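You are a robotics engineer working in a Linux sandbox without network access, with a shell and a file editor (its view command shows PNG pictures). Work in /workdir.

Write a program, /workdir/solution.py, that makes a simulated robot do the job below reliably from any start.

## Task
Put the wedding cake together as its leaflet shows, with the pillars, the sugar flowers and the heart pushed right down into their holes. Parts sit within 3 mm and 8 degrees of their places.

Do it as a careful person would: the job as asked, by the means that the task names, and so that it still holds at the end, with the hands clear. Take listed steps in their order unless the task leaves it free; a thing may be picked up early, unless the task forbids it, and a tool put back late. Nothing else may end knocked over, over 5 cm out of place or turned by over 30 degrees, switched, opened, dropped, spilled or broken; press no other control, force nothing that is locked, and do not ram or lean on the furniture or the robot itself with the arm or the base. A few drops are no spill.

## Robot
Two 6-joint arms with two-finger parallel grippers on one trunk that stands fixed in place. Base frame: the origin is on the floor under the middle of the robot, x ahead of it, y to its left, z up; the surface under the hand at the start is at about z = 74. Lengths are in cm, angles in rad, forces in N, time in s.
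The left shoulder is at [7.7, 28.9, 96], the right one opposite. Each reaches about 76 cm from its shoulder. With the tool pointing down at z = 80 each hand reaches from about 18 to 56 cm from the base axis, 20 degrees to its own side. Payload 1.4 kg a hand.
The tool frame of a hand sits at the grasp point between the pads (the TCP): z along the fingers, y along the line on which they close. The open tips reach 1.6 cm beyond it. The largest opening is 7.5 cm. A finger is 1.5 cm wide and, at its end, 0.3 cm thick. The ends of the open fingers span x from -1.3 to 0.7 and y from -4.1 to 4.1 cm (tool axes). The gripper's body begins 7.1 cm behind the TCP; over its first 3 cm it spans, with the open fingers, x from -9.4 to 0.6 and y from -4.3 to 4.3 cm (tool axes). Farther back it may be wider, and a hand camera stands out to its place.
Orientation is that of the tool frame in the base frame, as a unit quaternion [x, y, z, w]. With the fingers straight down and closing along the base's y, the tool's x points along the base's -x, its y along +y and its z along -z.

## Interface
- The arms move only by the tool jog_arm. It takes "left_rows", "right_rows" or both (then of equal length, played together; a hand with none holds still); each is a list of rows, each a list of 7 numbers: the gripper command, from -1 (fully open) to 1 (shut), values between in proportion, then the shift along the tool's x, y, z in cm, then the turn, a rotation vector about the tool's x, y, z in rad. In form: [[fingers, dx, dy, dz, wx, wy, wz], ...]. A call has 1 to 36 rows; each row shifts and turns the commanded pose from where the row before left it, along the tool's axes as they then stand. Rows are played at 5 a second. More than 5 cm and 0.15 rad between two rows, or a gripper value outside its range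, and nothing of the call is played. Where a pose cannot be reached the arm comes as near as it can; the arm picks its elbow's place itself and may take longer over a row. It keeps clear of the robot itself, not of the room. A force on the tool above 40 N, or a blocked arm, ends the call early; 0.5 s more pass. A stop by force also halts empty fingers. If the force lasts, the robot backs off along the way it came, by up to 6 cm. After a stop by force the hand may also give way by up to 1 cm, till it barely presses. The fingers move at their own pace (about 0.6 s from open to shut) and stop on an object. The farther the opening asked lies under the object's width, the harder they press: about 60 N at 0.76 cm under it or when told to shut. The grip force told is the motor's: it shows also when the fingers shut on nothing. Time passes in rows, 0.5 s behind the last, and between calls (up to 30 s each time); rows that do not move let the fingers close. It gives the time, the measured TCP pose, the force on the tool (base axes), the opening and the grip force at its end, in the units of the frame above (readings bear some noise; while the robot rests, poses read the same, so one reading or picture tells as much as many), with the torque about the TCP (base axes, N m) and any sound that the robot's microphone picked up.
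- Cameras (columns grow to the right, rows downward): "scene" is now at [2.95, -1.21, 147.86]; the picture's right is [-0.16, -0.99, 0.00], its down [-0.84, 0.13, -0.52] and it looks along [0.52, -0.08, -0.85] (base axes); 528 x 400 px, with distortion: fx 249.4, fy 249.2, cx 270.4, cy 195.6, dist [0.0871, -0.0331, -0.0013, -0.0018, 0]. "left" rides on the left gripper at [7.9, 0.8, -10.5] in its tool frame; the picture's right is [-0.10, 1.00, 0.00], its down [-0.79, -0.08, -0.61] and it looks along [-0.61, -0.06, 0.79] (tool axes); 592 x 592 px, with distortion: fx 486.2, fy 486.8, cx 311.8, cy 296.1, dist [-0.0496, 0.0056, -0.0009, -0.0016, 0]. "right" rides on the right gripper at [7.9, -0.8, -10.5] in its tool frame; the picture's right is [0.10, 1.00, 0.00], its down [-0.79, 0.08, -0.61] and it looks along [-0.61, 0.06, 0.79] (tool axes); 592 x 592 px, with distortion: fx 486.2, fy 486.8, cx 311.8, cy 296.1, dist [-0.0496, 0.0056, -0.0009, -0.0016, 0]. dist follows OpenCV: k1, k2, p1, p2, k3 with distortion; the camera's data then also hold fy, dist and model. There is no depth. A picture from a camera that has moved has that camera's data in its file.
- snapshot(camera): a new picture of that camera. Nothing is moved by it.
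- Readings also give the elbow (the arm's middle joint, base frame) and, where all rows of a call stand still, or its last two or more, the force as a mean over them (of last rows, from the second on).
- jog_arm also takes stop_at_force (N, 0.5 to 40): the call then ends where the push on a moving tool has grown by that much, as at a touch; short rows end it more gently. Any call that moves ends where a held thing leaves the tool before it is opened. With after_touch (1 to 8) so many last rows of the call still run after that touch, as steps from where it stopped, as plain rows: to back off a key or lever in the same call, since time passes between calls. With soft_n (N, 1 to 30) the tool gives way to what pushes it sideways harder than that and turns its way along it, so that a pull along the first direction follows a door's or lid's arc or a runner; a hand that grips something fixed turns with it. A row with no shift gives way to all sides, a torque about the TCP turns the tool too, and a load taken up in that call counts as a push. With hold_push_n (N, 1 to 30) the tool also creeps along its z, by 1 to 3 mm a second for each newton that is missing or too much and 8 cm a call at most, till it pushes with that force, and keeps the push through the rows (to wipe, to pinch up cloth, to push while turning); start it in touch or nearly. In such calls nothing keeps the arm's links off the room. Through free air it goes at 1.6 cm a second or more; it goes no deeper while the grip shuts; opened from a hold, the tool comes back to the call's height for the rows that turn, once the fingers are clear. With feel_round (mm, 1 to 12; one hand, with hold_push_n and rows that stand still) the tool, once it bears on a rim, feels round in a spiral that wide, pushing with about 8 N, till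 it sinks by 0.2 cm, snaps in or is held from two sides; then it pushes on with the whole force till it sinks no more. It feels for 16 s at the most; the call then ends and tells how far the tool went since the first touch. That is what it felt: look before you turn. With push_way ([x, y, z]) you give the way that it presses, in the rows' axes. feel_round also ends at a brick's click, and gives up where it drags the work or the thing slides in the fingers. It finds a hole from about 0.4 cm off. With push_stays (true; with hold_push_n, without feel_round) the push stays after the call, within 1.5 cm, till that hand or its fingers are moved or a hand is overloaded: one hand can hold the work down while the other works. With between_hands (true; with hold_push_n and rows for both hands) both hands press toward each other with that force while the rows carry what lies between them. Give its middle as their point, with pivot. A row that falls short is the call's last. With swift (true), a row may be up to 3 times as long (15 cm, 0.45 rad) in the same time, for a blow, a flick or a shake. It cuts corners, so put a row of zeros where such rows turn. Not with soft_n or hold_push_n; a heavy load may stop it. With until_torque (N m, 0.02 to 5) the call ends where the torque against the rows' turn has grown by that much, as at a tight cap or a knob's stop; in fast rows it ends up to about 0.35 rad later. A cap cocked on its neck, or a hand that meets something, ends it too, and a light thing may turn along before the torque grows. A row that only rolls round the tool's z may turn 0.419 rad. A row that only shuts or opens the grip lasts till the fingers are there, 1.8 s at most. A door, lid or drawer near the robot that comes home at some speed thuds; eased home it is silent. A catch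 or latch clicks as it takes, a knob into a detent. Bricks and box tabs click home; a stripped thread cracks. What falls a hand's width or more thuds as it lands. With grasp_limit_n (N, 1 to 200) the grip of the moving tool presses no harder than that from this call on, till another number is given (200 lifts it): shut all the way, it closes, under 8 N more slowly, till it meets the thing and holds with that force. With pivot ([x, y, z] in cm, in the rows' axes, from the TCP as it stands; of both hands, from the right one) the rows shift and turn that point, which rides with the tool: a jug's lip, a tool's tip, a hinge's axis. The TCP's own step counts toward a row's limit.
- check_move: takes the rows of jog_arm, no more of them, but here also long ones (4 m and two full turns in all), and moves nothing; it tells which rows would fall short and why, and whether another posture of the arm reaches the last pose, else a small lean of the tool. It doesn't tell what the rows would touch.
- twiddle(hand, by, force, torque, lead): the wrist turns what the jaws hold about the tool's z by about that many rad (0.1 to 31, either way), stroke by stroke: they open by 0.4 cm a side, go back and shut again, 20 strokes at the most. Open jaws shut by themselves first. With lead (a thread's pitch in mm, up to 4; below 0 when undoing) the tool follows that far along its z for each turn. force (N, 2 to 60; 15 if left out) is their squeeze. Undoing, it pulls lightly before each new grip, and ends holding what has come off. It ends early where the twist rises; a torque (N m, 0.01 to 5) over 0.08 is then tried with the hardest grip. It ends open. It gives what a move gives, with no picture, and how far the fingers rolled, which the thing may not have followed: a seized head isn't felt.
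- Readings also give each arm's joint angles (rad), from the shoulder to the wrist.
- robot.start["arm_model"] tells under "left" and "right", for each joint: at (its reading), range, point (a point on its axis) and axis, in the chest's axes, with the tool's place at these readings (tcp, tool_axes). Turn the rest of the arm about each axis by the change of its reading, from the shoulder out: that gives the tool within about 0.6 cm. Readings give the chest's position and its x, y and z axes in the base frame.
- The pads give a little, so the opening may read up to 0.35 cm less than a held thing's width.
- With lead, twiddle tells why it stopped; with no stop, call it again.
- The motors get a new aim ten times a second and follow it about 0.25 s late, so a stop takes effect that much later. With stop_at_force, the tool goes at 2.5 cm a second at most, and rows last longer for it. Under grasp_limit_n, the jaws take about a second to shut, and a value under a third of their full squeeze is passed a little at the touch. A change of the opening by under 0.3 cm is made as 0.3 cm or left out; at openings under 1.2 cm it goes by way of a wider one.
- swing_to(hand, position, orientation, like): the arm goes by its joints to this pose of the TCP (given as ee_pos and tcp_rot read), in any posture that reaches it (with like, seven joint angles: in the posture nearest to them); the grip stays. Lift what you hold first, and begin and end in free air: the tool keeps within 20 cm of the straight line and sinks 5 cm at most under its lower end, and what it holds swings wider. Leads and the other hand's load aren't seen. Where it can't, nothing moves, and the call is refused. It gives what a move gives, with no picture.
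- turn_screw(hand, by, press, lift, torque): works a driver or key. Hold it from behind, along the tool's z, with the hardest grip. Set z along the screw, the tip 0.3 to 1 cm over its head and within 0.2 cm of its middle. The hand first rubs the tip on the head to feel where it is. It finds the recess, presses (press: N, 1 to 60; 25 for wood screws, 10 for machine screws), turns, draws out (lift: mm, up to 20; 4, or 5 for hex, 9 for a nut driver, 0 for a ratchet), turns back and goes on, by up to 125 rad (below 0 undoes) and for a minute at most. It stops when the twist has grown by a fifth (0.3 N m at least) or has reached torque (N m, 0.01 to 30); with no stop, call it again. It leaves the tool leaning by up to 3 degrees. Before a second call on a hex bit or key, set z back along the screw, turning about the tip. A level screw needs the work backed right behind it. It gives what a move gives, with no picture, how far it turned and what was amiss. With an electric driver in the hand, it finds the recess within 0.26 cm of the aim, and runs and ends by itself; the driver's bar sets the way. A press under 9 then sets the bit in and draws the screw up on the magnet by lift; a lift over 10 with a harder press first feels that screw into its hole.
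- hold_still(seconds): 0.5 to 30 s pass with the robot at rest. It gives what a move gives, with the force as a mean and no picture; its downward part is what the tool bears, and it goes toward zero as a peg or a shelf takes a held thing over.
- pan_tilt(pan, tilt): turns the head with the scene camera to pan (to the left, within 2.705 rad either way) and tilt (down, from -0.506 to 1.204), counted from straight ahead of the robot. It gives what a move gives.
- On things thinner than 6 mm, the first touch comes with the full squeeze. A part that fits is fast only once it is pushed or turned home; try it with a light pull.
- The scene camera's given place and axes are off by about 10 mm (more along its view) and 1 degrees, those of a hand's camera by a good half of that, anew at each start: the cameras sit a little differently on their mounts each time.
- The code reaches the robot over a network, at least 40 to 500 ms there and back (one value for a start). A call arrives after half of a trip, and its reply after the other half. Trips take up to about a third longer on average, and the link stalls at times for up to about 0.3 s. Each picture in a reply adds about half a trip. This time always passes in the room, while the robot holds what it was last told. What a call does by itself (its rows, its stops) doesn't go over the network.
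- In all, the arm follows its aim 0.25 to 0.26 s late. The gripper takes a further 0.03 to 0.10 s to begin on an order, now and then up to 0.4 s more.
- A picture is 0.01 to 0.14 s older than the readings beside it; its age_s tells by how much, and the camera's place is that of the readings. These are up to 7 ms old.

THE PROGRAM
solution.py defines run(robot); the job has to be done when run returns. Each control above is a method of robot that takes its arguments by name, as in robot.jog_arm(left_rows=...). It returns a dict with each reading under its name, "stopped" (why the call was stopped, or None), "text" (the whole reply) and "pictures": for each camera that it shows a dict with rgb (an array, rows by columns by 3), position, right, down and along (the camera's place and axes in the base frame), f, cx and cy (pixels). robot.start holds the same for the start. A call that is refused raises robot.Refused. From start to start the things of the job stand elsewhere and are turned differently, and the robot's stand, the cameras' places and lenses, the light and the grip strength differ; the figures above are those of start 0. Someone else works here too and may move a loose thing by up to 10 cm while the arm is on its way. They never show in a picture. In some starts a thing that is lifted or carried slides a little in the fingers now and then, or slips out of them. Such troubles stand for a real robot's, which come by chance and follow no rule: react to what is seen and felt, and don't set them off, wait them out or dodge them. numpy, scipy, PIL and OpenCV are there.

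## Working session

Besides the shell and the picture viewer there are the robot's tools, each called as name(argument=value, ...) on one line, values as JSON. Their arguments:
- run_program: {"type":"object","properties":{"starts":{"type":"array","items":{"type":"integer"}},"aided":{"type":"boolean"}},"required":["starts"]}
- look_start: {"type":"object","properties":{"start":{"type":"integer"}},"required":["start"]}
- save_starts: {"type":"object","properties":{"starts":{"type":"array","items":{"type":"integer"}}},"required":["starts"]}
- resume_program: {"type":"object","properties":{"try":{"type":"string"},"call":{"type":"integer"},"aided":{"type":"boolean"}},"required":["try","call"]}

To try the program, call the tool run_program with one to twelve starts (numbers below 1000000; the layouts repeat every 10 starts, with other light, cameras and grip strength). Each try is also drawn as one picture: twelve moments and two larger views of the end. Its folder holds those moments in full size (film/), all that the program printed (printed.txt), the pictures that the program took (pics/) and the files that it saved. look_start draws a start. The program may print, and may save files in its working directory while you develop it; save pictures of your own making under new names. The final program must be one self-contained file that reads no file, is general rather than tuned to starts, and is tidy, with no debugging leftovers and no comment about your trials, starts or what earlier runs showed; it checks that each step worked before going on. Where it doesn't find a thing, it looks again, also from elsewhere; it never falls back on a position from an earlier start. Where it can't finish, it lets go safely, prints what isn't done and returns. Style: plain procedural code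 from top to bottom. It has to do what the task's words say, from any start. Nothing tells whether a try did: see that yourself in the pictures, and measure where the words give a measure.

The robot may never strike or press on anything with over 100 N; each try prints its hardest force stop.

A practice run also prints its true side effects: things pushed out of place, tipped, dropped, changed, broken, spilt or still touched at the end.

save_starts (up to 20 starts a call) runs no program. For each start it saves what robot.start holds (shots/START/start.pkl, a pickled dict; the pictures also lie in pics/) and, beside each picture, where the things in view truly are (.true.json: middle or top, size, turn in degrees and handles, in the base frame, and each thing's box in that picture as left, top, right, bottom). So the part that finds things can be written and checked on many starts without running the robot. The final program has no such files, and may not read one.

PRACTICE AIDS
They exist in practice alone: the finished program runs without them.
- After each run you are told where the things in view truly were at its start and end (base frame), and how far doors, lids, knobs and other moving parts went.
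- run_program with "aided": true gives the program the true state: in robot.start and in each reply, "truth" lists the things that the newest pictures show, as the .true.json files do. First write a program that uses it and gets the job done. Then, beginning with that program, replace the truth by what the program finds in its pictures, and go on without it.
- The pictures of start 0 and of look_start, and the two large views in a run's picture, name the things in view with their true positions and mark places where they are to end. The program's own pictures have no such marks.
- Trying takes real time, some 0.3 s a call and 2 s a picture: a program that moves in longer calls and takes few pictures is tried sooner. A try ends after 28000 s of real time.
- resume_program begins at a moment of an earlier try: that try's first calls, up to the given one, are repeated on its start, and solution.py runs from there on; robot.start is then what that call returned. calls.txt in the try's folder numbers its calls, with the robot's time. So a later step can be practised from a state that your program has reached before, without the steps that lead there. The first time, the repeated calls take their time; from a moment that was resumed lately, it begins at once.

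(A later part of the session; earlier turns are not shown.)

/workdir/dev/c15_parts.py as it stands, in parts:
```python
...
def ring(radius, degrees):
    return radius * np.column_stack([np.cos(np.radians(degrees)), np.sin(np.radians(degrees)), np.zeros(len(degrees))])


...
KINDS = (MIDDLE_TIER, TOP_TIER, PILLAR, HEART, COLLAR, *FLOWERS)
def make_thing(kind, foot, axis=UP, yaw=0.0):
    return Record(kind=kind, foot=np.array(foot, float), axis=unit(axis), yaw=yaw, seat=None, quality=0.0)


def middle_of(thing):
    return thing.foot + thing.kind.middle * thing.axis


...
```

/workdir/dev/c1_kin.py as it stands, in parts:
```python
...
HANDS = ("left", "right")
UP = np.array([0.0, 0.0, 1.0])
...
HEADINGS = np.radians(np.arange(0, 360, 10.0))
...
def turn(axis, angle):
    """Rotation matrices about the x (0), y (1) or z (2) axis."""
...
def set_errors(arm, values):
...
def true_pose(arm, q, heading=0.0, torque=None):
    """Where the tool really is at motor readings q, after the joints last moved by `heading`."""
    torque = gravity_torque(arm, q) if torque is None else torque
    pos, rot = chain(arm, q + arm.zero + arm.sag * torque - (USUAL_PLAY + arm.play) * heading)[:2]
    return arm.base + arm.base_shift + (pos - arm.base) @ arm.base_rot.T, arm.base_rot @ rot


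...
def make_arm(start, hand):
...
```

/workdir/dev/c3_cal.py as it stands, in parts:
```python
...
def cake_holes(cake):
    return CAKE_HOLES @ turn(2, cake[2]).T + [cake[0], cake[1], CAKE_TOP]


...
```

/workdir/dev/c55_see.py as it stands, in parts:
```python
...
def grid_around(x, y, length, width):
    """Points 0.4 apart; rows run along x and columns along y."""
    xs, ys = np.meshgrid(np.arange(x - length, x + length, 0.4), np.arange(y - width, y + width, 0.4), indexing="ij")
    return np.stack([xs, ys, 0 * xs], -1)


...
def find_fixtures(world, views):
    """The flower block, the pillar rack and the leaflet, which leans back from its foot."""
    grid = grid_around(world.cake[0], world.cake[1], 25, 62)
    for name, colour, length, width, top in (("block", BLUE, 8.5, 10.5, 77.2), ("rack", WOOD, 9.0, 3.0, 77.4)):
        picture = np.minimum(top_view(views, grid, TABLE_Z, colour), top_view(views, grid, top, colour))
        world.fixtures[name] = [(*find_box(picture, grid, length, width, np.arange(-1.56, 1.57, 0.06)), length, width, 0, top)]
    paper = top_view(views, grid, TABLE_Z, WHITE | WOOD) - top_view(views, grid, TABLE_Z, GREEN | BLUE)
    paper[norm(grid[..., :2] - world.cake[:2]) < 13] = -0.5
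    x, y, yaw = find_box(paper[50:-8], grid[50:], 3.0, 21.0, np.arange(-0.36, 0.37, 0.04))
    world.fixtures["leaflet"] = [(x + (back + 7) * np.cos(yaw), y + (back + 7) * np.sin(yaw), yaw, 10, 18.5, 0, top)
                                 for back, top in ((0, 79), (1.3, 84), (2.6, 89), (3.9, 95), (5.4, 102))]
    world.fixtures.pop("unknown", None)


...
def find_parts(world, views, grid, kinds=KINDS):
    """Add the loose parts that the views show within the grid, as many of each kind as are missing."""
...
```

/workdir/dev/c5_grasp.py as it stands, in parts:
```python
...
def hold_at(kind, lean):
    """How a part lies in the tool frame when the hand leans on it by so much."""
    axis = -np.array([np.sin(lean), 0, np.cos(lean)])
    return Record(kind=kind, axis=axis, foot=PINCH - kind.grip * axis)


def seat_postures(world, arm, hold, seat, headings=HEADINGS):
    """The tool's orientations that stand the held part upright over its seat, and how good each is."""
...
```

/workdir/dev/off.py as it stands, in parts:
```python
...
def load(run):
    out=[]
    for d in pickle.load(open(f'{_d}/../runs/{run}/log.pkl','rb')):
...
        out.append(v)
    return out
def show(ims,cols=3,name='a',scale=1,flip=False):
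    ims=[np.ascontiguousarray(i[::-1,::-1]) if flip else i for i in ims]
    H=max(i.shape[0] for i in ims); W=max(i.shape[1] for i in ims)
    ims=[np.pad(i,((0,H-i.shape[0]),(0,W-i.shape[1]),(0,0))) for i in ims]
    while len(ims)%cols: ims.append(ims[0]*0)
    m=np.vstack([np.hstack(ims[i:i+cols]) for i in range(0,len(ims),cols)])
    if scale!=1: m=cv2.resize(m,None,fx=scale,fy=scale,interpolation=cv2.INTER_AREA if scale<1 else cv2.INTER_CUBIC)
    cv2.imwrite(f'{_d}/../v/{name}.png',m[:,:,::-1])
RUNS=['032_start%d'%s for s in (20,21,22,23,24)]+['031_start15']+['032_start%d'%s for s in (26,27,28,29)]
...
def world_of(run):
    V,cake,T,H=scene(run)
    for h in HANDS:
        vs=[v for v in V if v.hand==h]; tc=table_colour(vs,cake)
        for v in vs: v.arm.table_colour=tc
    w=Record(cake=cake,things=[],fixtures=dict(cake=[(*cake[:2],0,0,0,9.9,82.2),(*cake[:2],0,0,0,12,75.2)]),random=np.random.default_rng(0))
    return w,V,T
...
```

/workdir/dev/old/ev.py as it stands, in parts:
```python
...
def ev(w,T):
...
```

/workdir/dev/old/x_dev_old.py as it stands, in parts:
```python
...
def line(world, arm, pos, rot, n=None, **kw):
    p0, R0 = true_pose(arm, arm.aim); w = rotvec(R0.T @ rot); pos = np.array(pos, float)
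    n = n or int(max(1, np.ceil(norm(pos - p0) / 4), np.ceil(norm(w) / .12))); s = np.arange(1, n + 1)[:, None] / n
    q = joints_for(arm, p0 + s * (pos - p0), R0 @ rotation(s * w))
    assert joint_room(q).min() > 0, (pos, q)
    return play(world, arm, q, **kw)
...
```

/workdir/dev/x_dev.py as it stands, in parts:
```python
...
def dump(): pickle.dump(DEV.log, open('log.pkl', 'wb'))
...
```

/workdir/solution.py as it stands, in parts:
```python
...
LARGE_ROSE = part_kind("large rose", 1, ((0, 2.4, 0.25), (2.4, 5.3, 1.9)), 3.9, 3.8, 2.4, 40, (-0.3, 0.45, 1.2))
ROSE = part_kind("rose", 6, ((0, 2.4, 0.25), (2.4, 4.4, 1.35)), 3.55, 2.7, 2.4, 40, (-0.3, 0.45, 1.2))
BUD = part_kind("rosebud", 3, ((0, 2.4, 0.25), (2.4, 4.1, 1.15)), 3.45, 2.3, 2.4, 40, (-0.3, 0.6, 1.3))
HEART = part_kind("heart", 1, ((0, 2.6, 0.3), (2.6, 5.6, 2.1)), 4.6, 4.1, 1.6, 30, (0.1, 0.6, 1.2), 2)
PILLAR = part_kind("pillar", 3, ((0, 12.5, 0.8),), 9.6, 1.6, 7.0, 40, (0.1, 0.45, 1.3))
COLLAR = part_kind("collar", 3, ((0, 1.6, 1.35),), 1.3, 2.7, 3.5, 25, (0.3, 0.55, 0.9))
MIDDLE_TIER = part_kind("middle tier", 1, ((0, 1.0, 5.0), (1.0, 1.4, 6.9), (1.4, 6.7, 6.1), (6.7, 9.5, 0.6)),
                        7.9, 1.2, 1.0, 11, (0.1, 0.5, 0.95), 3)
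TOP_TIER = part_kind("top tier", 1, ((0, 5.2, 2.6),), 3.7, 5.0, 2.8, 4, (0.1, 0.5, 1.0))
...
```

```bash
cd /workdir; cat dev/x_dev.py dev/z_end.py dev/off.py dev/e17.py dev/e19.py dev/e23.py dev/old/ev.py
```

```text
import pickle, time
DEV = Record(log=[], f=None)
def say(*a):
    if DEV.f is None: DEV.f = open('log.txt', 'w')
    with np.printoptions(precision=2, suppress=True, linewidth=200):
        print(*['%.3f' % x if isinstance(x, float) else x for x in a], file=DEV.f, flush=True)
def tr(world, name, near=None):
    L = [t for t in world.reply.get('truth', []) if t['name'] == name]
    if near is not None: L.sort(key=lambda t: norm(np.array(t['centre']) - near))
    return L
def keep(view, tag=None, **kw):
    d = {k: v for k, v in vars(view).items() if k not in ('arm', 'rgb', 'colours')}
    DEV.log.append(dict(d, hand=view.arm.name if view.arm else None, errors=view.arm.errors if view.arm else None, table=getattr(view.arm, 'table_colour', None), tag=tag, png=cv2.imencode('.png', view.rgb)[1], **kw))
    return view
def dump(): pickle.dump(DEV.log, open('log.pkl', 'wb'))
def begin(robot):
    world = Record(robot=robot, arms={h: make_arm(robot.start, h) for h in HANDS}, things=[], fixtures={}, random=np.random.default_rng(0))
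    take_readings(world, robot.start)
    for arm in world.arms.values(): take_over(world, arm)
    return world
def restore(robot, run):
    w = begin(robot); a, b, w.cake = pickle.load(open('/workdir/runs/%s/cal.pkl' % run, 'rb'))
    set_errors(w.arms['left'], a); set_errors(w.arms['right'], b); take_readings(w, w.reply)
    return w, w.arms['left'], w.arms['right']
def note(reply):
    t = reply['text'].split('\n')
    return [x for x in t if not x.startswith(('left_', 'right_', 'chest', 'head pan', 'time_s', 'stops so far', 'left joints', 'right joints')) and x.strip()]
_take = take_readings
def take_readings(world, reply):
    if reply is not getattr(world, 'reply', None) and 'text' in reply and reply is not world.robot.start and (note(reply) or reply['stopped']): say('!!', reply['time_s'], str(reply['stopped'])[:90], str(note(reply))[:170])
    _take(world, reply)
def state(world, arm, name, near, label=''):
    t = tr(world, name, near); t = t[0] if t else {}
    c = np.array(t.get('centre', [0, 0, 0.]))
    say(label, 't', world.reply['time_s'], 'tcp', arm.pos, 'obj', c, 'tilt', t.get('tilt'), 'yaw', t.get('yaw'), 'in tool', (c - arm.pos) @ arm.rot, 'gap', arm.gap, 'gf', world.reply[arm.name + '_grip_force'], 'F', arm.force)
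def aim_camera(arm, target, heading, lean, dist, v=-.3):
    R = leaning(heading, lean); d = R @ arm.cam_rot @ unit([0, v, 1])
    return np.array(target) - d * dist - R @ arm.cam_pos, R
def truth_all(world):
    for t in world.reply.get('truth', []): say('    ', t)
def start3(w, mid=(43.7, 23.1, -70)):
    w.fixtures = dict(cake=[(*w.cake[:2], 0, 0, 0, 9.9, 82.2), (*w.cake[:2], 0, 0, 0, 12, 75.2)], block=[(38.3, -30.6, 0, 8.5, 10.5, 0, 77.2)],
        rack=[(43.2, 36.2, -.12, 9.5, 3.5, 0, 77.5)], leaflet=[(66, -33, 0, 11, 17, 0, 82), (68, -33, 0, 9, 17, 0, 90), (70, -33, 0, 8, 17, 0, 101)])
    T = w.things = [make_thing(PILLAR, [*p, 74.5]) for p in ([37.3, 36.9], [43.2, 36.2], [49.2, 35.6])]
    T += [make_thing(COLLAR, [*p, 74]) for p in ([32.2, 10.3], [29.9, 35.9], [62.3, 21.3])]
    T += [make_thing(MIDDLE_TIER, [*mid[:2], 74], yaw=np.radians(mid[2] + 90)), make_thing(TOP_TIER, [31.9, 24.1, 74])]
    T += [make_thing(ROSE, p) for p in ([49.6, -43, 74], [50.2, -24.1, 74], [27.5, 4.6, 74], [43.8, -28, 74.8])]
    T += [make_thing(BUD, p) for p in ([28.7, -4, 74], [38.3, -28, 74.8], [41.6, -50.2, 74])] + [make_thing(HEART, [43.8, -33.5, 75.6])]
def dev_pick(w, arm, thing, lean, rise, headings=HEADINGS):
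    rots, score = grasp_postures(w, arm, thing, lean + 0 * headings, headings, rise); rot = rots[score.argmax()]; kind = thing.kind
    H = thing.foot + kind.grip * thing.axis; p = H - rot @ PINCH; say('pick', kind.name, 'score', score.max(), 'heading', headings[score.argmax()])
    arm.grip = 1 - open_gap(kind) / 3.75
    assert travel(w, arm, joints_for(arm, p - 5 * rot[:, 2], rot)); say('  arrive', arm.pos - p + 5 * rot[:, 2])
    slide(w, arm, p, rot); say('  arrive', arm.pos - p); say('  nudged', nudge(w, arm, PINCH, H, .1))
    set_opening(w, arm, 0, kind.squeeze)
    w.things = [t for t in w.things if t is not thing]
    arm.load = Record(kind=kind, foot=(thing.foot - arm.pos) @ arm.rot * [1, 0, 1], axis=unit(thing.axis @ arm.rot * [1, 0, 1]))
    if kind is MIDDLE_TIER: take_readings(w, w.robot.hold_still(seconds=1)); arm.weight = 4.0
    slide(w, arm, p + rise * UP, rot, .3); say('  lifted', arm.pos - p, arm.gap)
    return rot
def sink(w, arm, point, depth, rows=3):
    start = arm.q; step = -depth / levers(arm, point)[2, 1]; e = np.eye(6)[1]
    play(w, arm, [start + e * (step * (i + 1) / rows + FRICTION[1] * np.sign(step)) for i in range(rows)] + [start + e * (step + FRICTION[1] * np.sign(step)), start + e * step])
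def watch(w, arm, target, worker_heading):
    H, Ln, D = [a.ravel() for a in np.meshgrid(np.radians(np.arange(-170, 180, 10)), np.arange(0, 1.1, .15), [22, 25, 28, 31, 34])]
    R = leaning(H, Ln); d = R @ arm.cam_rot @ unit([0, -.3, 1]); q = joints_for(arm, target - d * D[:, None] - R @ arm.cam_pos, R)
    score = np.minimum(clearance(w, arm, q), 3) / 3 + 2 * np.abs(np.sin(H - worker_heading)) - .05 * D - 2 * np.abs(d[:, 2] + .5) - 9 * (clearance(w, arm, q) < 1.5); i = score.argmax()
    say('watch', H[i], Ln[i], D[i], d[i], score[i]); return travel(w, arm, q[i])
def peck_test(w, A, B, name, half, target, offs, head, depth=.9, hover=.9):
    rng = np.random.default_rng(0)
    rots, score = seat_postures(w, A, A.load, target, np.atleast_1d(head)); rot = rots[score.argmax()]; head = np.atleast_1d(head)[score.argmax()]; say('seat', score.max(), head)
    assert travel(w, A, joints_for(A, target - rot @ A.load.foot + 3 * UP, rot)); say(watch(w, B, target + UP, head))
    for n, off in enumerate(offs):
        ang = rng.uniform(0, 6.3); off = off * np.array([np.cos(ang), np.sin(ang), 0])
        for k in range(5):
            t = tr(w, name, A.pos)[0]; e = np.array(t['centre']) - half * (A.rot @ A.load.axis); A.load.foot = (e - A.pos) @ A.rot
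            if n == k == 0: keep(look(w, A), 'high', target=target, foot=A.load.foot); keep(look(w, B), 'high'); slide(w, A, target - rot @ A.load.foot + 1.2 * UP, rot); continue
            lv = levers(A, A.load.foot)[:, 1]; goal = target + off + lv / lv[2] * (e - target)[2]
            if norm(e - goal) < .07 and .4 < e[2] - target[2] < 1.5: break
            nudge(w, A, A.load.foot, target + off + lv / lv[2] * hover, .04, .25, 3)
        if n == 0: keep(look(w, A), 'hover', target=target, foot=A.load.foot); keep(look(w, B), 'hover')
        sink(w, A, A.load.foot, e[2] - target[2] + depth, 4); t = tr(w, name, A.pos)[0]; tip = np.array(t['centre']) - half * UP - target
        say('PECK', name, 'aim', (e - goal + off)[:2], round(norm(e - goal + off), 2), 'tip', tip, 'tilt', t['tilt'], 'gap', A.gap, w.reply[A.name + '_grip_force'], 'IN' if tip[2] < -.35 else 'out')
        if n < len(offs) - 1: sink(w, A, A.load.foot, tip[2] - hover - .1, 3)
    keep(look(w, A), 'down'); keep(look(w, B), 'down')
    return rot
def dev_home(w, A, B, name, target, rot, depth):
    kind = A.load.kind
    slide(w, A, target - A.rot @ A.load.foot - depth * UP, A.rot, .25); state(w, A, name, A.pos, 'pushed'); keep(look(w, A), 'pushed'); keep(look(w, B), 'pushed')
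    A.load = None; set_opening(w, A, kind.width + 1); state(w, A, name, A.pos, 'open'); slide(w, A, A.pos - 4 * A.rot[:, 2], A.rot); state(w, A, name, target, 'left'); keep(look(w, A), 'left'); keep(look(w, B), 'left')
    w.things.append(make_thing(kind, target - kind.depth * UP))
_run = run
def run(robot):
    import traceback
    try: _run(robot)
    except Exception: say('CRASH', traceback.format_exc()[-900:]); print('CRASH')
    finally: dump()
import sys,pickle,os
_d=os.path.dirname(os.path.abspath(__file__))
import glob as _g
for _f in [_d+'/c1_kin.py',_d+'/c15_parts.py']+sorted(_g.glob(_d+'/c[2-9]*_*.py'),key=lambda f:f.replace('_','!'))+[_d+'/x_dev.py']: exec(compile(open(_f).read(),_f,'exec'))
np.set_printoptions(precision=2,suppress=True,linewidth=200)
_st=pickle.load(open(_d+'/../shots/0/start.pkl','rb'))
def load(run):
    out=[]
    for d in pickle.load(open(f'{_d}/../runs/{run}/log.pkl','rb')):
        v=Record(**d); v.rgb=cv2.imdecode(v.png,1); v.arm=None; v.colours=None
        if v.hand: v.arm=make_arm(_st,v.hand); set_errors(v.arm,v.errors); v.arm.table_colour=getattr(v,'table',None)
        out.append(v)
    return out
def show(ims,cols=3,name='a',scale=1,flip=False):
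    ims=[np.ascontiguousarray(i[::-1,::-1]) if flip else i for i in ims]
    H=max(i.shape[0] for i in ims); W=max(i.shape[1] for i in ims)
    ims=[np.pad(i,((0,H-i.shape[0]),(0,W-i.shape[1]),(0,0))) for i in ims]
    while len(ims)%cols: ims.append(ims[0]*0)
    m=np.vstack([np.hstack(ims[i:i+cols]) for i in range(0,len(ims),cols)])
    if scale!=1: m=cv2.resize(m,None,fx=scale,fy=scale,interpolation=cv2.INTER_AREA if scale<1 else cv2.INTER_CUBIC)
    cv2.imwrite(f'{_d}/../v/{name}.png',m[:,:,::-1])
RUNS=['032_start%d'%s for s in (20,21,22,23,24)]+['031_start15']+['032_start%d'%s for s in (26,27,28,29)]
def scene(run):
    V=load(run); a,b,cake=pickle.load(open(f'{_d}/../runs/{run}/cal2.pkl','rb')); T=[]
    for v in V[1:]: set_errors(v.arm,a if v.hand=='left' else b); place_view(v)
    for v in V:
        for t in v.truth or []:
            if not any(u['name']==t['name'] and norm(np.subtract(u['centre'],t['centre']))<.5 for u in T): T.append(dict(t))
    c=[t for t in T if t['name']=='bottom cake tier'][0]; a=cake[2]-np.radians(c['yaw']+90); c0=np.array([*c['centre'][:2],0])
    for t in T: t['p']=turn(2,a)@(t['centre']-c0)+[*cake[:2],0]; t['a']=np.radians(t['yaw'])+a
    return V[1:],cake,T,V[0]
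import json
def pic_views(run, arms):
    out=[]; last={}
    for f in sorted(_g.glob(f'{_d}/../runs/{run}/pics/*.png')):
        h=f.split('_')[-1][:-4]
        if h=='scene' or '/000_' in f: continue
        d=json.load(open(f[:-4]+'.json')); arm=arms[h]
        v=Record(arm=arm,file=f,rgb=cv2.imread(f)[:,:,::-1],dist=np.array(d['dist'],float),matrix=np.array([[d['f'],0,d['cx']],[0,d['fy'],d['cy']],[0,0,1]]),pos=np.array(d['position']),rot=np.column_stack([d['right'],d['down'],d['along']]),gap=7.5)
        rot=v.rot@arm.mount_rot.T; v.q=nominal_joints(arm,v.pos-rot@arm.mount_pos,rot); v.heading=np.sign(v.q-last.get(h,v.q)); last[h]=v.q; place_view(v); out.append(v)
    return out

def world_of(run):
    V,cake,T,H=scene(run)
    for h in HANDS:
        vs=[v for v in V if v.hand==h]; tc=table_colour(vs,cake)
        for v in vs: v.arm.table_colour=tc
    w=Record(cake=cake,things=[],fixtures=dict(cake=[(*cake[:2],0,0,0,9.9,82.2),(*cake[:2],0,0,0,12,75.2)]),random=np.random.default_rng(0))
    return w,V,T
COL={1:(40,90,50),2:(80,120,255),4:(255,255,255),8:(170,110,50),16:(0,255,0),32:(255,230,0),64:(255,100,200),128:(255,0,0),256:(30,30,30),0:(0,0,80)}
def paint(v):
    c=colours(v); im=np.zeros(c.shape+(3,),np.uint8)
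    for k,x in COL.items(): im[c==k]=x
    return im
def overlay(v,things,im=None,col=(0,255,255)):
    im=v.rgb.copy() if im is None else im
    for t in things:
        if (middle_of(t)-v.pos)@v.rot[:,2]<6: continue
        for c,p in t.kind.looks: cv2.polylines(im,[cv2.convexHull(np.int32(8*project(v,t.foot+p@frame_of(t).T)))],True,{'collar':(255,0,0),'heart':(255,0,255),'rosebud':(0,0,255)}.get(t.kind.name,col),1,cv2.LINE_AA,3)
    return im
def sink(w, arm, point, depth, rows=3):
    start = arm.q; step = -depth / levers(arm, point)[2, 1]; e = np.eye(6)[1]
    play(w, arm, [start + e * (step * (i + 1) / rows + FRICTION[1] * np.sign(step)) for i in range(rows)] + [start + e * (step + FRICTION[1] * np.sign(step)), start + e * step])
def run(robot):
    w, L, R = restore(robot, '006_start3'); start3(w); holes = cake_holes(w.cake); name = 'middle cake tier'
    for thing, hole in zip(w.things[:3], holes[[8, 6, 7]]): thing.foot = np.array([*hole[:2], 75.2])
    thing = w.things[6]; C0 = np.array([45.5, -5, 87.7]); ax = ring(1, [60])[0]; pe = ring(1, [330])[0]
    say(travel(w, R, joints_for(R, *aim_camera(R, C0, 1.0, .8, 33, -.2))))
    for n, (a, b, yaw) in enumerate([(0, 0, 0), (0, .2, 0), (0, 0, 2.5), (.2, 0, 0), (-.2, 0, 0)]):
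        t = tr(w, name)[0]; c = np.array(t['centre']); thing = make_thing(MIDDLE_TIER, c - 4.75 * UP); C = C0 + (2.3 + a) * ax + b * pe
        w.things = [x for x in w.things if x.kind is not MIDDLE_TIER]
        rot0 = leaning(np.radians(t['yaw'] + 90 - 30), .6); H = thing.foot + 8 * UP; p = H - rot0 @ PINCH; L.grip = .2
        if n == 0: assert travel(w, L, joints_for(L, p - 5 * rot0[:, 2], rot0))
        slide(w, L, p, rot0); nudge(w, L, PINCH, H, .1); set_opening(w, L, 0, 11); L.load = Record(kind=MIDDLE_TIER, foot=(thing.foot - L.pos) @ L.rot * [1, 0, 1], axis=unit(UP @ L.rot * [1, 0, 1]))
        take_readings(w, w.robot.hold_still(seconds=1)); L.weight = 4.0; slide(w, L, p + 4 * UP, rot0, .3); state(w, L, name, L.pos, '--- lifted %s' % ((a, b, yaw),))
        T = rotation(np.cross(UP, ax) * .17)
        rot = T @ turn(2, np.radians(-90 + yaw - tr(w, name)[0]['yaw'])) @ L.rot; off = 1.86 * (T @ ax) @ rot; tip = L.load.foot + off
        if n == 0: assert travel(w, L, joints_for(L, C - rot @ tip + 3.5 * UP, rot))
        slide(w, L, C - rot @ tip + 1.5 * UP, rot, .3)
        for k in range(2):
            t = tr(w, name)[0]; tilt = np.radians(t['tilt']); T = rotation(np.cross(UP, ax) * tilt)
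            tip = (np.array(t['centre']) + T @ (-4.75 * UP + 1.86 * ax) - L.pos) @ L.rot; rot = turn(2, np.radians(-90 + yaw - t['yaw'])) @ L.rot
            if abs(-90 + yaw - t['yaw']) > .7: slide(w, L, C - rot @ tip + 1 * UP, rot, .3)
            say(nudge(w, L, tip, C + [0, 0, .7], .06, .3)); state(w, L, name, L.pos, 'over')
        keep(look(w, L), 'over'); keep(look(w, R), 'over')
        for k in range(2): sink(w, L, tip, (L.pos + L.rot @ tip - C)[2] + .5 + .5 * k); state(w, L, name, L.pos, 'down'); say('    tip', L.pos + L.rot @ tip - C)
        keep(look(w, R), 'down')
        L.weight = 0; L.load = None; p, r = L.pos, L.rot; pre = [1.0, .7, 1.3, 1, 1][n]
        q = joints_for(L, p + pre * ax, r); q = L.q + (q - joints_for(L, p, r))
        play(w, L, [q]); state(w, L, name, C, 'preload'); L.grip = 1 - 1.45 / 3.75; play(w, L, [q] * 6); state(w, L, name, C, 'caged'); keep(look(w, R), 'cage')
        take_readings(w, robot.hold_still(seconds=1.5)); state(w, L, name, C, 'caged'); keep(look(w, R), 'cage')
        slide(w, L, p - 1.0 * ax, r, .15); state(w, L, name, C, 'lowered')
        set_opening(w, L, 4.5); state(w, L, name, C, 'released'); keep(look(w, R), 'rel')
        slide(w, L, L.pos - 4 * L.rot[:, 2], rot); state(w, L, name, C, 'released')
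def measure(w, A, B, hole, end=True):
    a, b = look(w, A), look(w, B); keep(a, 'm', hole=hole, tip=A.load.foot, axis=A.load.axis); keep(b, 'm')
    foot, axis = a.tool_pos + a.tool_rot @ A.load.foot, a.tool_rot @ A.load.axis
    ok = anchor(a, hole, .6, 1), anchor(b, hole, .6, 1)
    la, sa = trace_stem(a, foot, axis, .25, 1.4, .7, hole); lb, sb = trace_stem(b, foot, axis, .25, 1.4, 1., hole)
    e, d = cross_lines(a, la, b, lb)
    if not end: e = e + d * ((foot - e) @ d)
    return e, d, (ok, round(float(sa), 2), round(float(sb), 2))
def run(robot):
    w, L, R = restore(robot, '006_start3'); start3(w); holes = cake_holes(w.cake); name = 'sugar rose'
    thing = w.things[11]; rng = np.random.default_rng(0)
    dev_pick(w, R, thing, .45, 5); state(w, R, name, R.pos, 'lifted')
    for hole, head in ((holes[4], .5), (holes[3], .3), (holes[5], .6)):
        rots, score = seat_postures(w, R, R.load, hole, np.array([head])); rot = rots[0]; tip = R.load.foot
        assert travel(w, R, joints_for(R, hole - rot @ tip + 3 * UP, rot)); say(watch(w, L, hole + UP, head))
        for off in (0, .1, .15, .2, .25, 0):
            ang = rng.uniform(0, 6.3); off = off * np.array([np.cos(ang), np.sin(ang), 0])
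            rot = tipped_to(R.rot @ R.load.axis).T @ R.rot
            slide(w, R, hole - rot @ R.load.foot + 1.2 * UP, rot)
            for k in range(5):
                e, d, info = measure(w, R, L, hole); R.load.foot = (e - R.pos) @ R.rot; R.load.axis = d @ R.rot
                lv = levers(R, R.load.foot)[:, 1]; goal = hole + off + lv / lv[2] * (e - hole)[2]
                say('   m', k, e - hole, 'miss', e - goal, 'axis', d, 'foot', R.load.foot, info)
                if norm(e - goal) < .06 and .7 < e[2] - hole[2] < 1.5: break
                nudge(w, R, R.load.foot, hole + off + lv / lv[2] * np.clip((e - hole)[2], .9, 1.3), .04, .25, 3)
            q0 = R.q; sink(w, R, R.load.foot, e[2] - hole[2] + .7, 4); tip = R.pos + R.rot @ R.load.foot - hole
            say('PECK off', off, 'aim', e - goal + off, round(norm(e - goal + off), 2), 'tip', tip, 'IN' if tip[2] < -.3 else 'out', (R.q - q0) * 1000, R.force); keep(look(w, R), 'down'); keep(look(w, L), 'down')
            sink(w, R, R.load.foot, tip[2] - 1.1, 3)
        slide(w, R, R.pos + 3 * UP, rot); park(w, L)
_cal = calibrate
def calibrate(w):
    t = time.process_time(); e = _cal(w); say('cal', e, w.cake, w.cake_guess, [(len(a.sights), a.tips is not None) for a in w.arms.values()], 'cpu', time.process_time() - t, 't', w.reply['time_s']); return e
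def run(robot):
    w = Record(robot=robot, arms={h: make_arm(robot.start, h) for h in HANDS}, things=[], fixtures={}, random=np.random.default_rng(0))
    take_readings(w, robot.start)
    ok = get_ready(w); say('ready', ok, w.reply['time_s'], time.process_time())
    pickle.dump((w.arms['left'].errors, w.arms['right'].errors, w.cake), open('cal.pkl', 'wb'))
    _snap = robot.snapshot; last = {}
    def snap(**k):
        r = _snap(**k); last['t'] = r.get('truth'); return r
    w.robot = Record(snapshot=snap, jog_arm=robot.jog_arm, swing_to=robot.swing_to, Refused=robot.Refused, start=robot.start)
    keep(look(w), 'head', truth=last['t'])
    for arm in w.arms.values():
        for x, y in ((-13, 48), (5, 48), (5, 36), (-13, 36), (-13, 22), (5, 22), (5, 10), (-13, 8)):
            v = look_down(w, arm, np.array([w.cake[0] + x, w.cake[1] + y * arm.side, 76.]), 38)
            if v: keep(v, 'survey', truth=last['t'], target=(x, y * arm.side)); say(x, y * arm.side, v.pos, v.tool_pos)
        park(w, arm)
    say('done', w.reply['time_s'], time.process_time())
NAMES={'middle tier':'middle cake tier','top tier':'top cake tier','pillar':'cake pillar','collar':'pillar collar','rose':'sugar rose'}
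def ev(w,T):
    out=[]
    for k in KINDS:
        ts=[t for t in w.things if t.kind is k]; s=''
        for t in ts:
            if k.name in NAMES:
                c=t.foot+t.axis*k.shape[-1][1]/2; u=min((u for u in T if u['name']==NAMES[k.name]),key=lambda u:norm(u['p']-c)); e=norm(u['p']-c); dt=np.degrees(np.arccos(t.axis[2].clip(-1,1)))-u.get('tilt',0)
                s+=' %.1f'%e+('/%d°'%dt if abs(dt)>8 else '')+('(q%.2f)'%t.quality if t.quality<.55 else '')
            else: s+=' z%.1f'%middle_of(t)[2]+('/%d°'%np.degrees(np.arccos(t.axis[2].clip(-1,1))) if t.axis[2]<.99 else '')+('(q%.2f)'%t.quality if t.quality<.55 else '')
        out.append(k.name[:4]+s+' MISSING'*(len(ts)<k.count))
    return ' |'.join(out)
```

```bash
cd /workdir; ls runs/032_start20 runs/032_start20/film | head -40; du -sh runs; df -h . | tail -1; ls shots
```

```text
runs/032_start20:
cal.pkl
cal2.pkl
calls.txt
film
film.png
log.pkl
log.txt
pics
printed.txt
solution.py

runs/032_start20/film:
00_0s.png
01_13s.png
02_31s.png
03_44s.png
04_56s.png
05_76s.png
06_90s.png
07_116s.png
08_133s.png
09_151s.png
10_184s.png
11_198s.png
1.2G	runs
/dev/vda        252G  2.7G   79G   4% /
0
1
10
11
12
13
14
15
16
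17
18
19
2
3
4
5
6
7
8
9
```

View /workdir/start0/pics/000_scene.png

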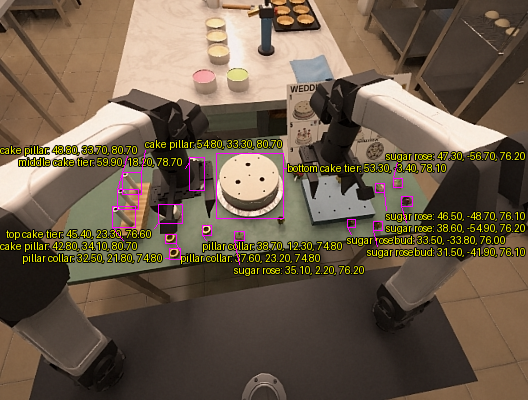

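```bash
cd /workdir; python3 - <<'E'
import re
p='dev/c55_see.py'; s=open(p).read()
s=s.replace("yaw, 10, 18.5, 0, top)","yaw, 10, 22.3, 0, top)").replace("((0, 79), (1.3, 84), (2.6, 89), (3.9, 95), (5.4, 102))","((0, 77), (1.4, 80), (2.9, 84), (4.8, 89), (7.3, 95), (10, 102))")
open(p,'w').write(s)
E
dev/o <<'E'
exec(open('dev/old/ev.py').read())
import time
L=[]
for run in RUNS:
    w,V,T=world_of(run); find_fixtures(w,V); find_parts(w,V,grid_around(*w.cake[:2],25,62))
    print(run[-2:],w.cake,ev(w,T))
    a,b,cake=pickle.load(open(f'runs/{run}/cal2.pkl','rb'))
    L.append(dict(cake=w.cake,fixtures=w.fixtures,things=[(t.kind.name,t.foot,t.axis,t.yaw) for t in w.things],errors=(a,b),T=T))
pickle.dump(L,open('dev/layouts.pkl','wb'))
E
cat >> dev/off.py <<'E'
def layout(i):
    d=pickle.load(open(_d+'/layouts.pkl','rb'))[i]; K={k.name:k for k in KINDS}
    w=Record(cake=d['cake'],fixtures=d['fixtures'],things=[make_thing(K[n],f,a,y) for n,f,a,y in d['things']],random=np.random.default_rng(0),arms={h:make_arm(_st,h) for h in HANDS},T=d['T'])
    for a,e in zip(w.arms.values(),d['errors']):
        set_errors(a,e); a.q=np.array([0.75*a.side,-0.3,1.6,1.4,0,0]); a.gap=7.5; a.pos,a.rot=true_pose(a,a.q)
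    return w
def plan_picture(w,S=5):
    im=np.full((62*S,130*S,3),230,np.uint8); P=lambda p:(int((65-p[1])*S),int((80-p[0])*S))
    for name,ss in w.fixtures.items():
        for x,y,yaw,l,wd,r,top in ss:
            if r: cv2.circle(im,P((x,y)),int(r*S),(120,120,120),1)
            else: cv2.polylines(im,[np.int32([P(np.array([x,y,0])+turn(2,yaw)@[a*l,b*wd,0]) for a,b in ((1,1),(1,-1),(-1,-1),(-1,1))])],True,(120,120,120),1)
    C={'middle tier':(200,150,150),'top tier':(200,150,150),'pillar':(0,0,0),'heart':(255,0,255),'collar':(200,150,0),'large rose':(255,0,0),'rose':(255,100,160),'rosebud':(0,150,0)}
    for t in w.things:
        m=middle_of(t); cv2.circle(im,P(m),int(t.kind.spot[1]*S),C[t.kind.name],-1 if t.axis[2]>.95 else 2); cv2.line(im,P(m),P(t.foot),(0,0,0),2)
        if t.axis[2]<.95: cv2.putText(im,'%d'%np.degrees(np.arccos(t.axis[2].clip(-1,1))),P(m+[2,-1.5,0]),0,.4,(0,0,200))
    for a in w.arms.values():
        cv2.circle(im,P(a.base),int(59.7*S),(150,200,255),1)
    return im
E
dev/o <<'E'
show([plan_picture(layout(i)) for i in range(10)],2)
E
```

```text
20 [53.27 -3.18 -0.  ] midd 0.4 |top  0.4 |pill 0.4 0.3 0.4 |hear z79.8 |coll 0.5 0.5 0.2 |larg z75.9/75° |rose 0.7 1.2/-69°(q0.54) 1.1/-76°(q0.49) 0.7(q0.49) 0.0(q0.42) 0.8(q0.39) |rose z77.2 z77.2 z77.2
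21 [46.3   4.53 -0.01] midd 0.4 |top  0.4 |pill 0.3 0.3 0.4 |hear z79.8 |coll 0.3 0.4 0.5 |larg z75.7/142°(q0.41) |rose 0.4 0.5 0.2 0.2/9°(q0.49) 0.2(q0.43) 0.6(q0.42) |rose z77.2 z77.2 z77.2
22 [44.93 -4.73  0.  ] midd 0.2 |top  0.4 |pill 0.2 0.3 0.5 |hear z79.8 |coll 0.1 0.2 0.2 |larg z77.8 |rose 0.3 0.4 0.2 0.2 0.2 1.5/-180°(q0.38) |rose z77.2 z77.2 z77.2
23 [45.55 -5.36 -0.01] midd 0.4 |top  0.2 |pill 0.2 0.3 0.2 |hear z79.8 |coll 0.3 0.2 0.4 |larg z75.8/69° |rose 0.5 0.4 0.3 0.3 0.1 0.5(q0.54) |rose z78.0 z77.2 z77.2
24 [57.09  0.89 -0.04] midd 0.3 |top  0.3 |pill 0.3 0.3 0.5(q0.50) |hear z79.8 |coll 0.3 0.4 0.2 |larg z75.9/73° |rose 0.8 0.5 0.4 0.6 0.4(q0.52) 0.7/-36°(q0.35) |rose z77.2 z77.2 z75.1/82°
15 [40.48 -5.08 -0.01] midd 0.5 |top  0.3 |pill 0.1 0.2 0.3 |hear z78.2(q0.35) |coll 0.1 0.4 0.4 |larg z77.8 |rose 0.1 0.0 0.4/-16° 0.2 0.2 0.9(q0.54) |rose z77.2 z77.2 z77.2
26 [48.72  6.12 -0.  ] midd 0.3 |top  0.3 |pill 0.1 0.2 0.3 |hear z79.8 |coll 0.1 0.2 0.1 |larg z75.9/75° |rose 0.2 0.6 0.1 0.8/-10° 0.5 0.4 |rose z77.2 z77.2 z77.2
27 [ 50.57 -10.24  -0.  ] midd 0.3 |top  0.4 |pill 0.4 0.8(q0.46) 0.5(q0.31) |hear z79.8 |coll 0.3 0.1 0.3 |larg z77.8 |rose 0.4 0.4 0.2 0.6 0.5 0.1 |rose z77.2 z77.2 z77.2
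28 [45.68  0.43  0.01] midd 0.5 |top  0.4 |pill 0.4 1.1 0.6(q0.51) |hear z79.7 |coll 0.3 0.3 0.2 |larg z75.8/101° |rose 0.3 0.3 0.5 0.2 0.4 0.2 |rose z77.2 z77.2 z77.2
29 [46.41 -0.56 -0.02] midd 0.3 |top  0.5 |pill 0.4 0.4 1.4(q0.45) |hear z79.8 |coll 0.4 0.1 0.1 |larg z77.8 |rose 0.1 0.4 0.2 0.1 0.9/-87°(q0.51) 0.5(q0.40) |rose z77.2 z77.2 z75.4/69°
```

View /workdir/v/a.png

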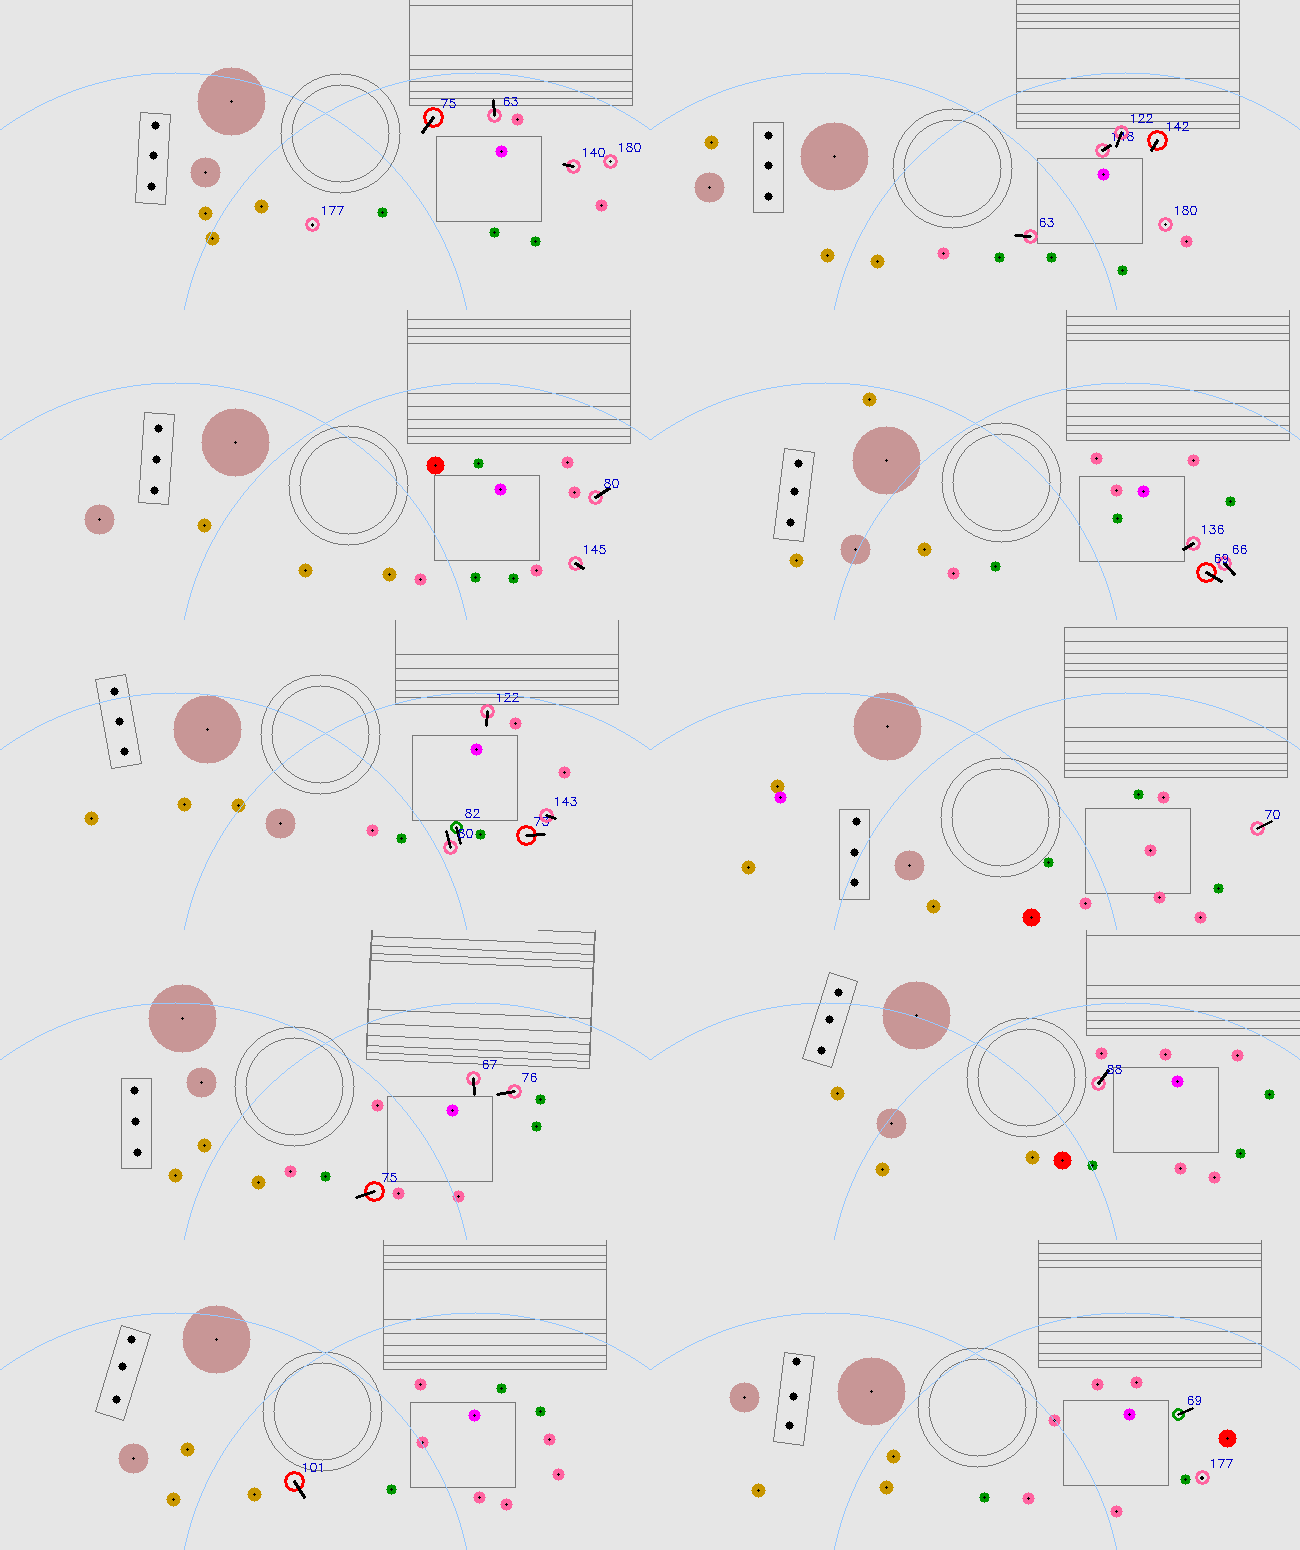

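```bash
cd /workdir; cat > /tmp/seats.py <<'E'
def seats_of(w):
    H=cake_holes(w.cake); c=np.array([*w.cake[:2],0]); S=[(LARGE_ROSE,H[9])]
    S+=[(PILLAR,h) for h in H[[6,7,8]]]+[(COLLAR,h+3.5*UP) for h in H[[6,7,8]]]+[(ROSE,h) for h in H[[0,5,1,4,2,3]]]
    S+=[(MIDDLE_TIER,c+87.7*UP),(TOP_TIER,c+96.2*UP)]+[(BUD,c+h+93.4*UP) for h in ring(4.5,[60,300,180])]+[(HEART,c+98.6*UP)]
    return S
E
dev/o <<'E'
exec(open('/tmp/seats.py').read())
B=np.radians([-45,-30,-15,0,10,20,30,40,50,60,70,80,90])
import time; t0=time.time()
for i in (4,7,6,3,5):
    w=layout(i); print('layout',i,w.cake, [int(round(x)) for x in np.degrees(B)])
    w.things=[]
    for k,s in seats_of(w):
        out=''
        for arm in w.arms.values():
            sc=[seat_postures(w,arm,hold_at(k,b),s,HEADINGS[:1] if k is HEART else HEADINGS)[1] for b in B]
            out+=' '+arm.name[0]+':'+''.join('.' if x.max()<0 else str(min(9,(x>0).sum())) for x in sc)
        print('  %-11s'%k.name,out,(s-[*w.cake[:2],0]).round(1))
        w.things.append(make_thing(k,s-k.depth*UP))
print(time.time()-t0)
E
```

```text
layout 4 [57.09  0.89 -0.04] [-45, -30, -15, 0, 10, 20, 30, 40, 50, 60, 70, 80, 90]
  large rose   l:2.....399999. r:1......99999. [ 0.   0.  82.2]
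  pillar       l:........2.12. r:........2121. [ 4.6 -0.2 82.2]
  pillar       l:21....799999. r:.......57778. [-2.1  4.1 82.2]
  pillar       l:.......67899. r:22....799999. [-2.5 -3.9 82.2]
  collar       l:.......1...1. r:............. [ 4.6 -0.2 85.7]
  collar       l:11....899999. r:.......24557. [-2.1  4.1 85.7]
  collar       l:.......35677. r:11....899998. [-2.5 -3.9 85.7]
  rose         l:.......25344. r:............. [ 7.2  3.8 82.2]
  rose         l:............. r:.......2534.. [ 6.8 -4.3 82.2]
  rose         l:221...779999. r:........1112. [ 0.3  8.1 82.2]
  rose         l:........1122. r:221...789932. [-0.3 -8.1 82.2]
  rose         l:6661.9999999. r:11....999999. [-6.8  4.3 82.2]
  rose         l:11....999999. r:4551.9999998. [-7.2 -3.8 82.2]
  middle tier  l:.......599999 r:.......199999 [ 0.   0.  87.7]
  top tier     l:........79999 r:........69999 [ 0.   0.  96.2]
  rosebud      l:..........122 r:............. [ 2.2  3.9 93.4]
  rosebud      l:............. r:..........122 [ 2.2 -3.9 93.4]
  rosebud      l:1......678888 r:.......567887 [-4.5  0.  93.4]
  heart        l:.........1111 r:.........1111 [ 0.   0.  98.6]
layout 7 [ 50.57 -10.24  -0.  ] [-45, -30, -15, 0, 10, 20, 30, 40, 50, 60, 70, 80, 90]
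  large rose   l:1......89999. r:686799999999. [ 0.   0.  82.2]
  pillar       l:........2234. r:221...996331. [ 4.6 -0.  82.2]
  pillar       l:22....699999. r:333..9999999. [-2.3  4.  82.2]
  pillar       l:.......35677. r:555599999995. [-2.3 -4.  82.2]
  collar       l:..........12. r:.....773..11. [ 4.6 -0.  85.7]
  collar       l:32....999999. r:333799988988. [-2.3  4.  85.7]
  collar       l:........3555. r:345899999994. [-2.3 -4.  85.7]
  rose         l:.......46456. r:......364.... [ 7.   4.  82.2]
  rose         l:............. r:111..5888421. [ 7.  -4.1 82.2]
  rose         l:22....999999. r:222..9665443. [ 0.   8.1 82.2]
  rose         l:........1..1. r:44599999993.. [-0.  -8.1 82.2]
  rose         l:444..9999999. r:458999999994. [-7.   4.1 82.2]
  rose         l:1.....599996. r:799999999993. [-7.  -4.  82.2]
  middle tier  l:........89999 r:54...89999999 [ 0.   0.  87.7]
  top tier     l:........69999 r:42....8999999 [ 0.   0.  96.2]
  rosebud      l:.........2233 r:............. [ 2.2  3.9 93.4]
  rosebud      l:............. r:21.....112111 [ 2.2 -3.9 93.4]
  rosebud      l:.......356676 r:222..37999998 [-4.5  0.  93.4]
  heart        l:..........111 r:.......111111 [ 0.   0.  98.6]
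layout 6 [48.72  6.12 -0.  ] [-45, -30, -15, 0, 10, 20, 30, 40, 50, 60, 70, 80, 90]
  large rose   l:666799999999. r:42....999999. [ 0.   0.  82.2]
  pillar       l:21....996333. r:.......55322. [ 4.6 -0.  82.2]
  pillar       l:776699999999. r:1.....487888. [-2.3  4.  82.2]
  pillar       l:332..9999999. r:442..7999999. [-2.3 -4.  82.2]
  collar       l:11...6731221. r:.......2..... [ 4.6 -0.  85.7]
  collar       l:454899999999. r:1......34666. [-2.3  4.  85.7]
  collar       l:344458877887. r:332..9999999. [-2.3 -4.  85.7]
  rose         l:222..5898555. r:........1.... [ 7.   4.  82.2]
  rose         l:......353.... r:......38733.. [ 7.  -4.1 82.2]
  rose         l:346999999995. r:.......21112. [ 0.   8.1 82.2]
  rose         l:222..6654333. r:1231.9999953. [-0.  -8.1 82.2]
  rose         l:789999999996. r:223..8999995. [-7.   4.1 82.2]
  rose         l:447999999992. r:556799999991. [-7.  -4.  82.2]
  middle tier  l:441..69999999 r:2......999999 [ 0.   0.  87.7]
  top tier     l:32....9999999 r:.......599999 [ 0.   0.  96.2]
  rosebud      l:22.....122221 r:............. [ 2.2  3.9 93.4]
  rosebud      l:............. r:........22332 [ 2.2 -3.9 93.4]
  rosebud      l:331..37999987 r:1.....2677776 [-4.5  0.  93.4]
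  heart        l:.......111111 r:.........1111 [ 0.   0.  98.6]
layout 3 [45.55 -5.36 -0.01] [-45, -30, -15, 0, 10, 20, 30, 40, 50, 60, 70, 80, 90]
  large rose   l:443..9999999. r:799999999995. [ 0.   0.  82.2]
  pillar       l:1.....486344. r:121..9997431. [ 4.6 -0.  82.2]
  pillar       l:444..9999999. r:335199999995. [-2.3  4.  82.2]
  pillar       l:22....999886. r:787999999992. [-2.3 -4.  82.2]
  collar       l:11....431122. r:.2.1.9731111. [ 4.6 -0.  85.7]
  collar       l:443379999999. r:345999997773. [-2.3  4.  85.7]
  collar       l:22....455663. r:555999999982. [-2.3 -4.  85.7]
  rose         l:22....889666. r:..1..2654.... [ 7.   4.  82.2]
  rose         l:.......32.... r:..12.9998421. [ 7.  -4.1 82.2]
  rose         l:344899999999. r:3321.9665333. [ 0.1  8.1 82.2]
  rose         l:1.....322112. r:45699999992.. [-0.1 -8.1 82.2]
  rose         l:677999999995. r:559999999991. [-7.   4.1 82.2]
  rose         l:333..999999.. r:79999999997.. [-7.  -4.  82.2]
  middle tier  l:32....7999999 r:552..99999999 [ 0.   0.  87.7]
  top tier     l:2......899999 r:43....9999999 [ 0.   0.  96.2]
  rosebud      l:1......233332 r:............. [ 2.2  3.9 93.4]
  rosebud      l:............. r:21....1222221 [ 2.2 -3.9 93.4]
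  rosebud      l:22....4677776 r:332..37999887 [-4.5  0.  93.4]
  heart        l:........11111 r:......1111111 [ 0.   0.  98.6]
layout 5 [40.48 -5.08 -0.01] [-45, -30, -15, 0, 10, 20, 30, 40, 50, 60, 70, 80, 90]
  large rose   l:664.49999998. r:89999999999.. [ 0.   0.  82.2]
  pillar       l:21....998455. r:144799997431. [ 4.6 -0.  82.2]
  pillar       l:665.99999996. r:45999999986.. [-2.3  4.  82.2]
  pillar       l:222..7999881. r:89999999999.. [-2.3 -4.  82.2]
  collar       l:22...4642233. r:.33899731111. [ 4.6 -0.  85.7]
  collar       l:564289999996. r:55999999761.. [-2.3  4.  85.7]
  collar       l:223..576566.. r:67598999992.. [-2.3 -4.  85.7]
  rose         l:221..7999766. r:.24399964.... [ 7.1  4.  82.2]
  rose         l:......342.... r:..299999942.. [ 7.  -4.1 82.2]
  rose         l:345999999992. r:44799997533.. [ 0.1  8.1 82.2]
  rose         l:11....43212.. r:46999999991.. [-0.1 -8.1 82.2]
  rose         l:367999999875. r:16999999642.. [-7.   4.1 82.2]
  rose         l:.4339999644.. r:4999999996... [-7.1 -4.  82.2]
  middle tier  l:44....9999999 r:6663999999999 [ 0.   0.  87.7]
  top tier     l:42....6999999 r:542..99999999 [ 0.   0.  96.2]
  rosebud      l:21....1334332 r:.....1....... [ 2.2  3.9 93.4]
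  rosebud      l:............. r:333...2333321 [ 2.2 -3.9 93.4]
  rosebud      l:22....5677456 r:4442137988452 [-4.5  0.  93.4]
  heart        l:.......111111 r:......1111111 [ 0.   0.  98.6]
18.254451274871826
```

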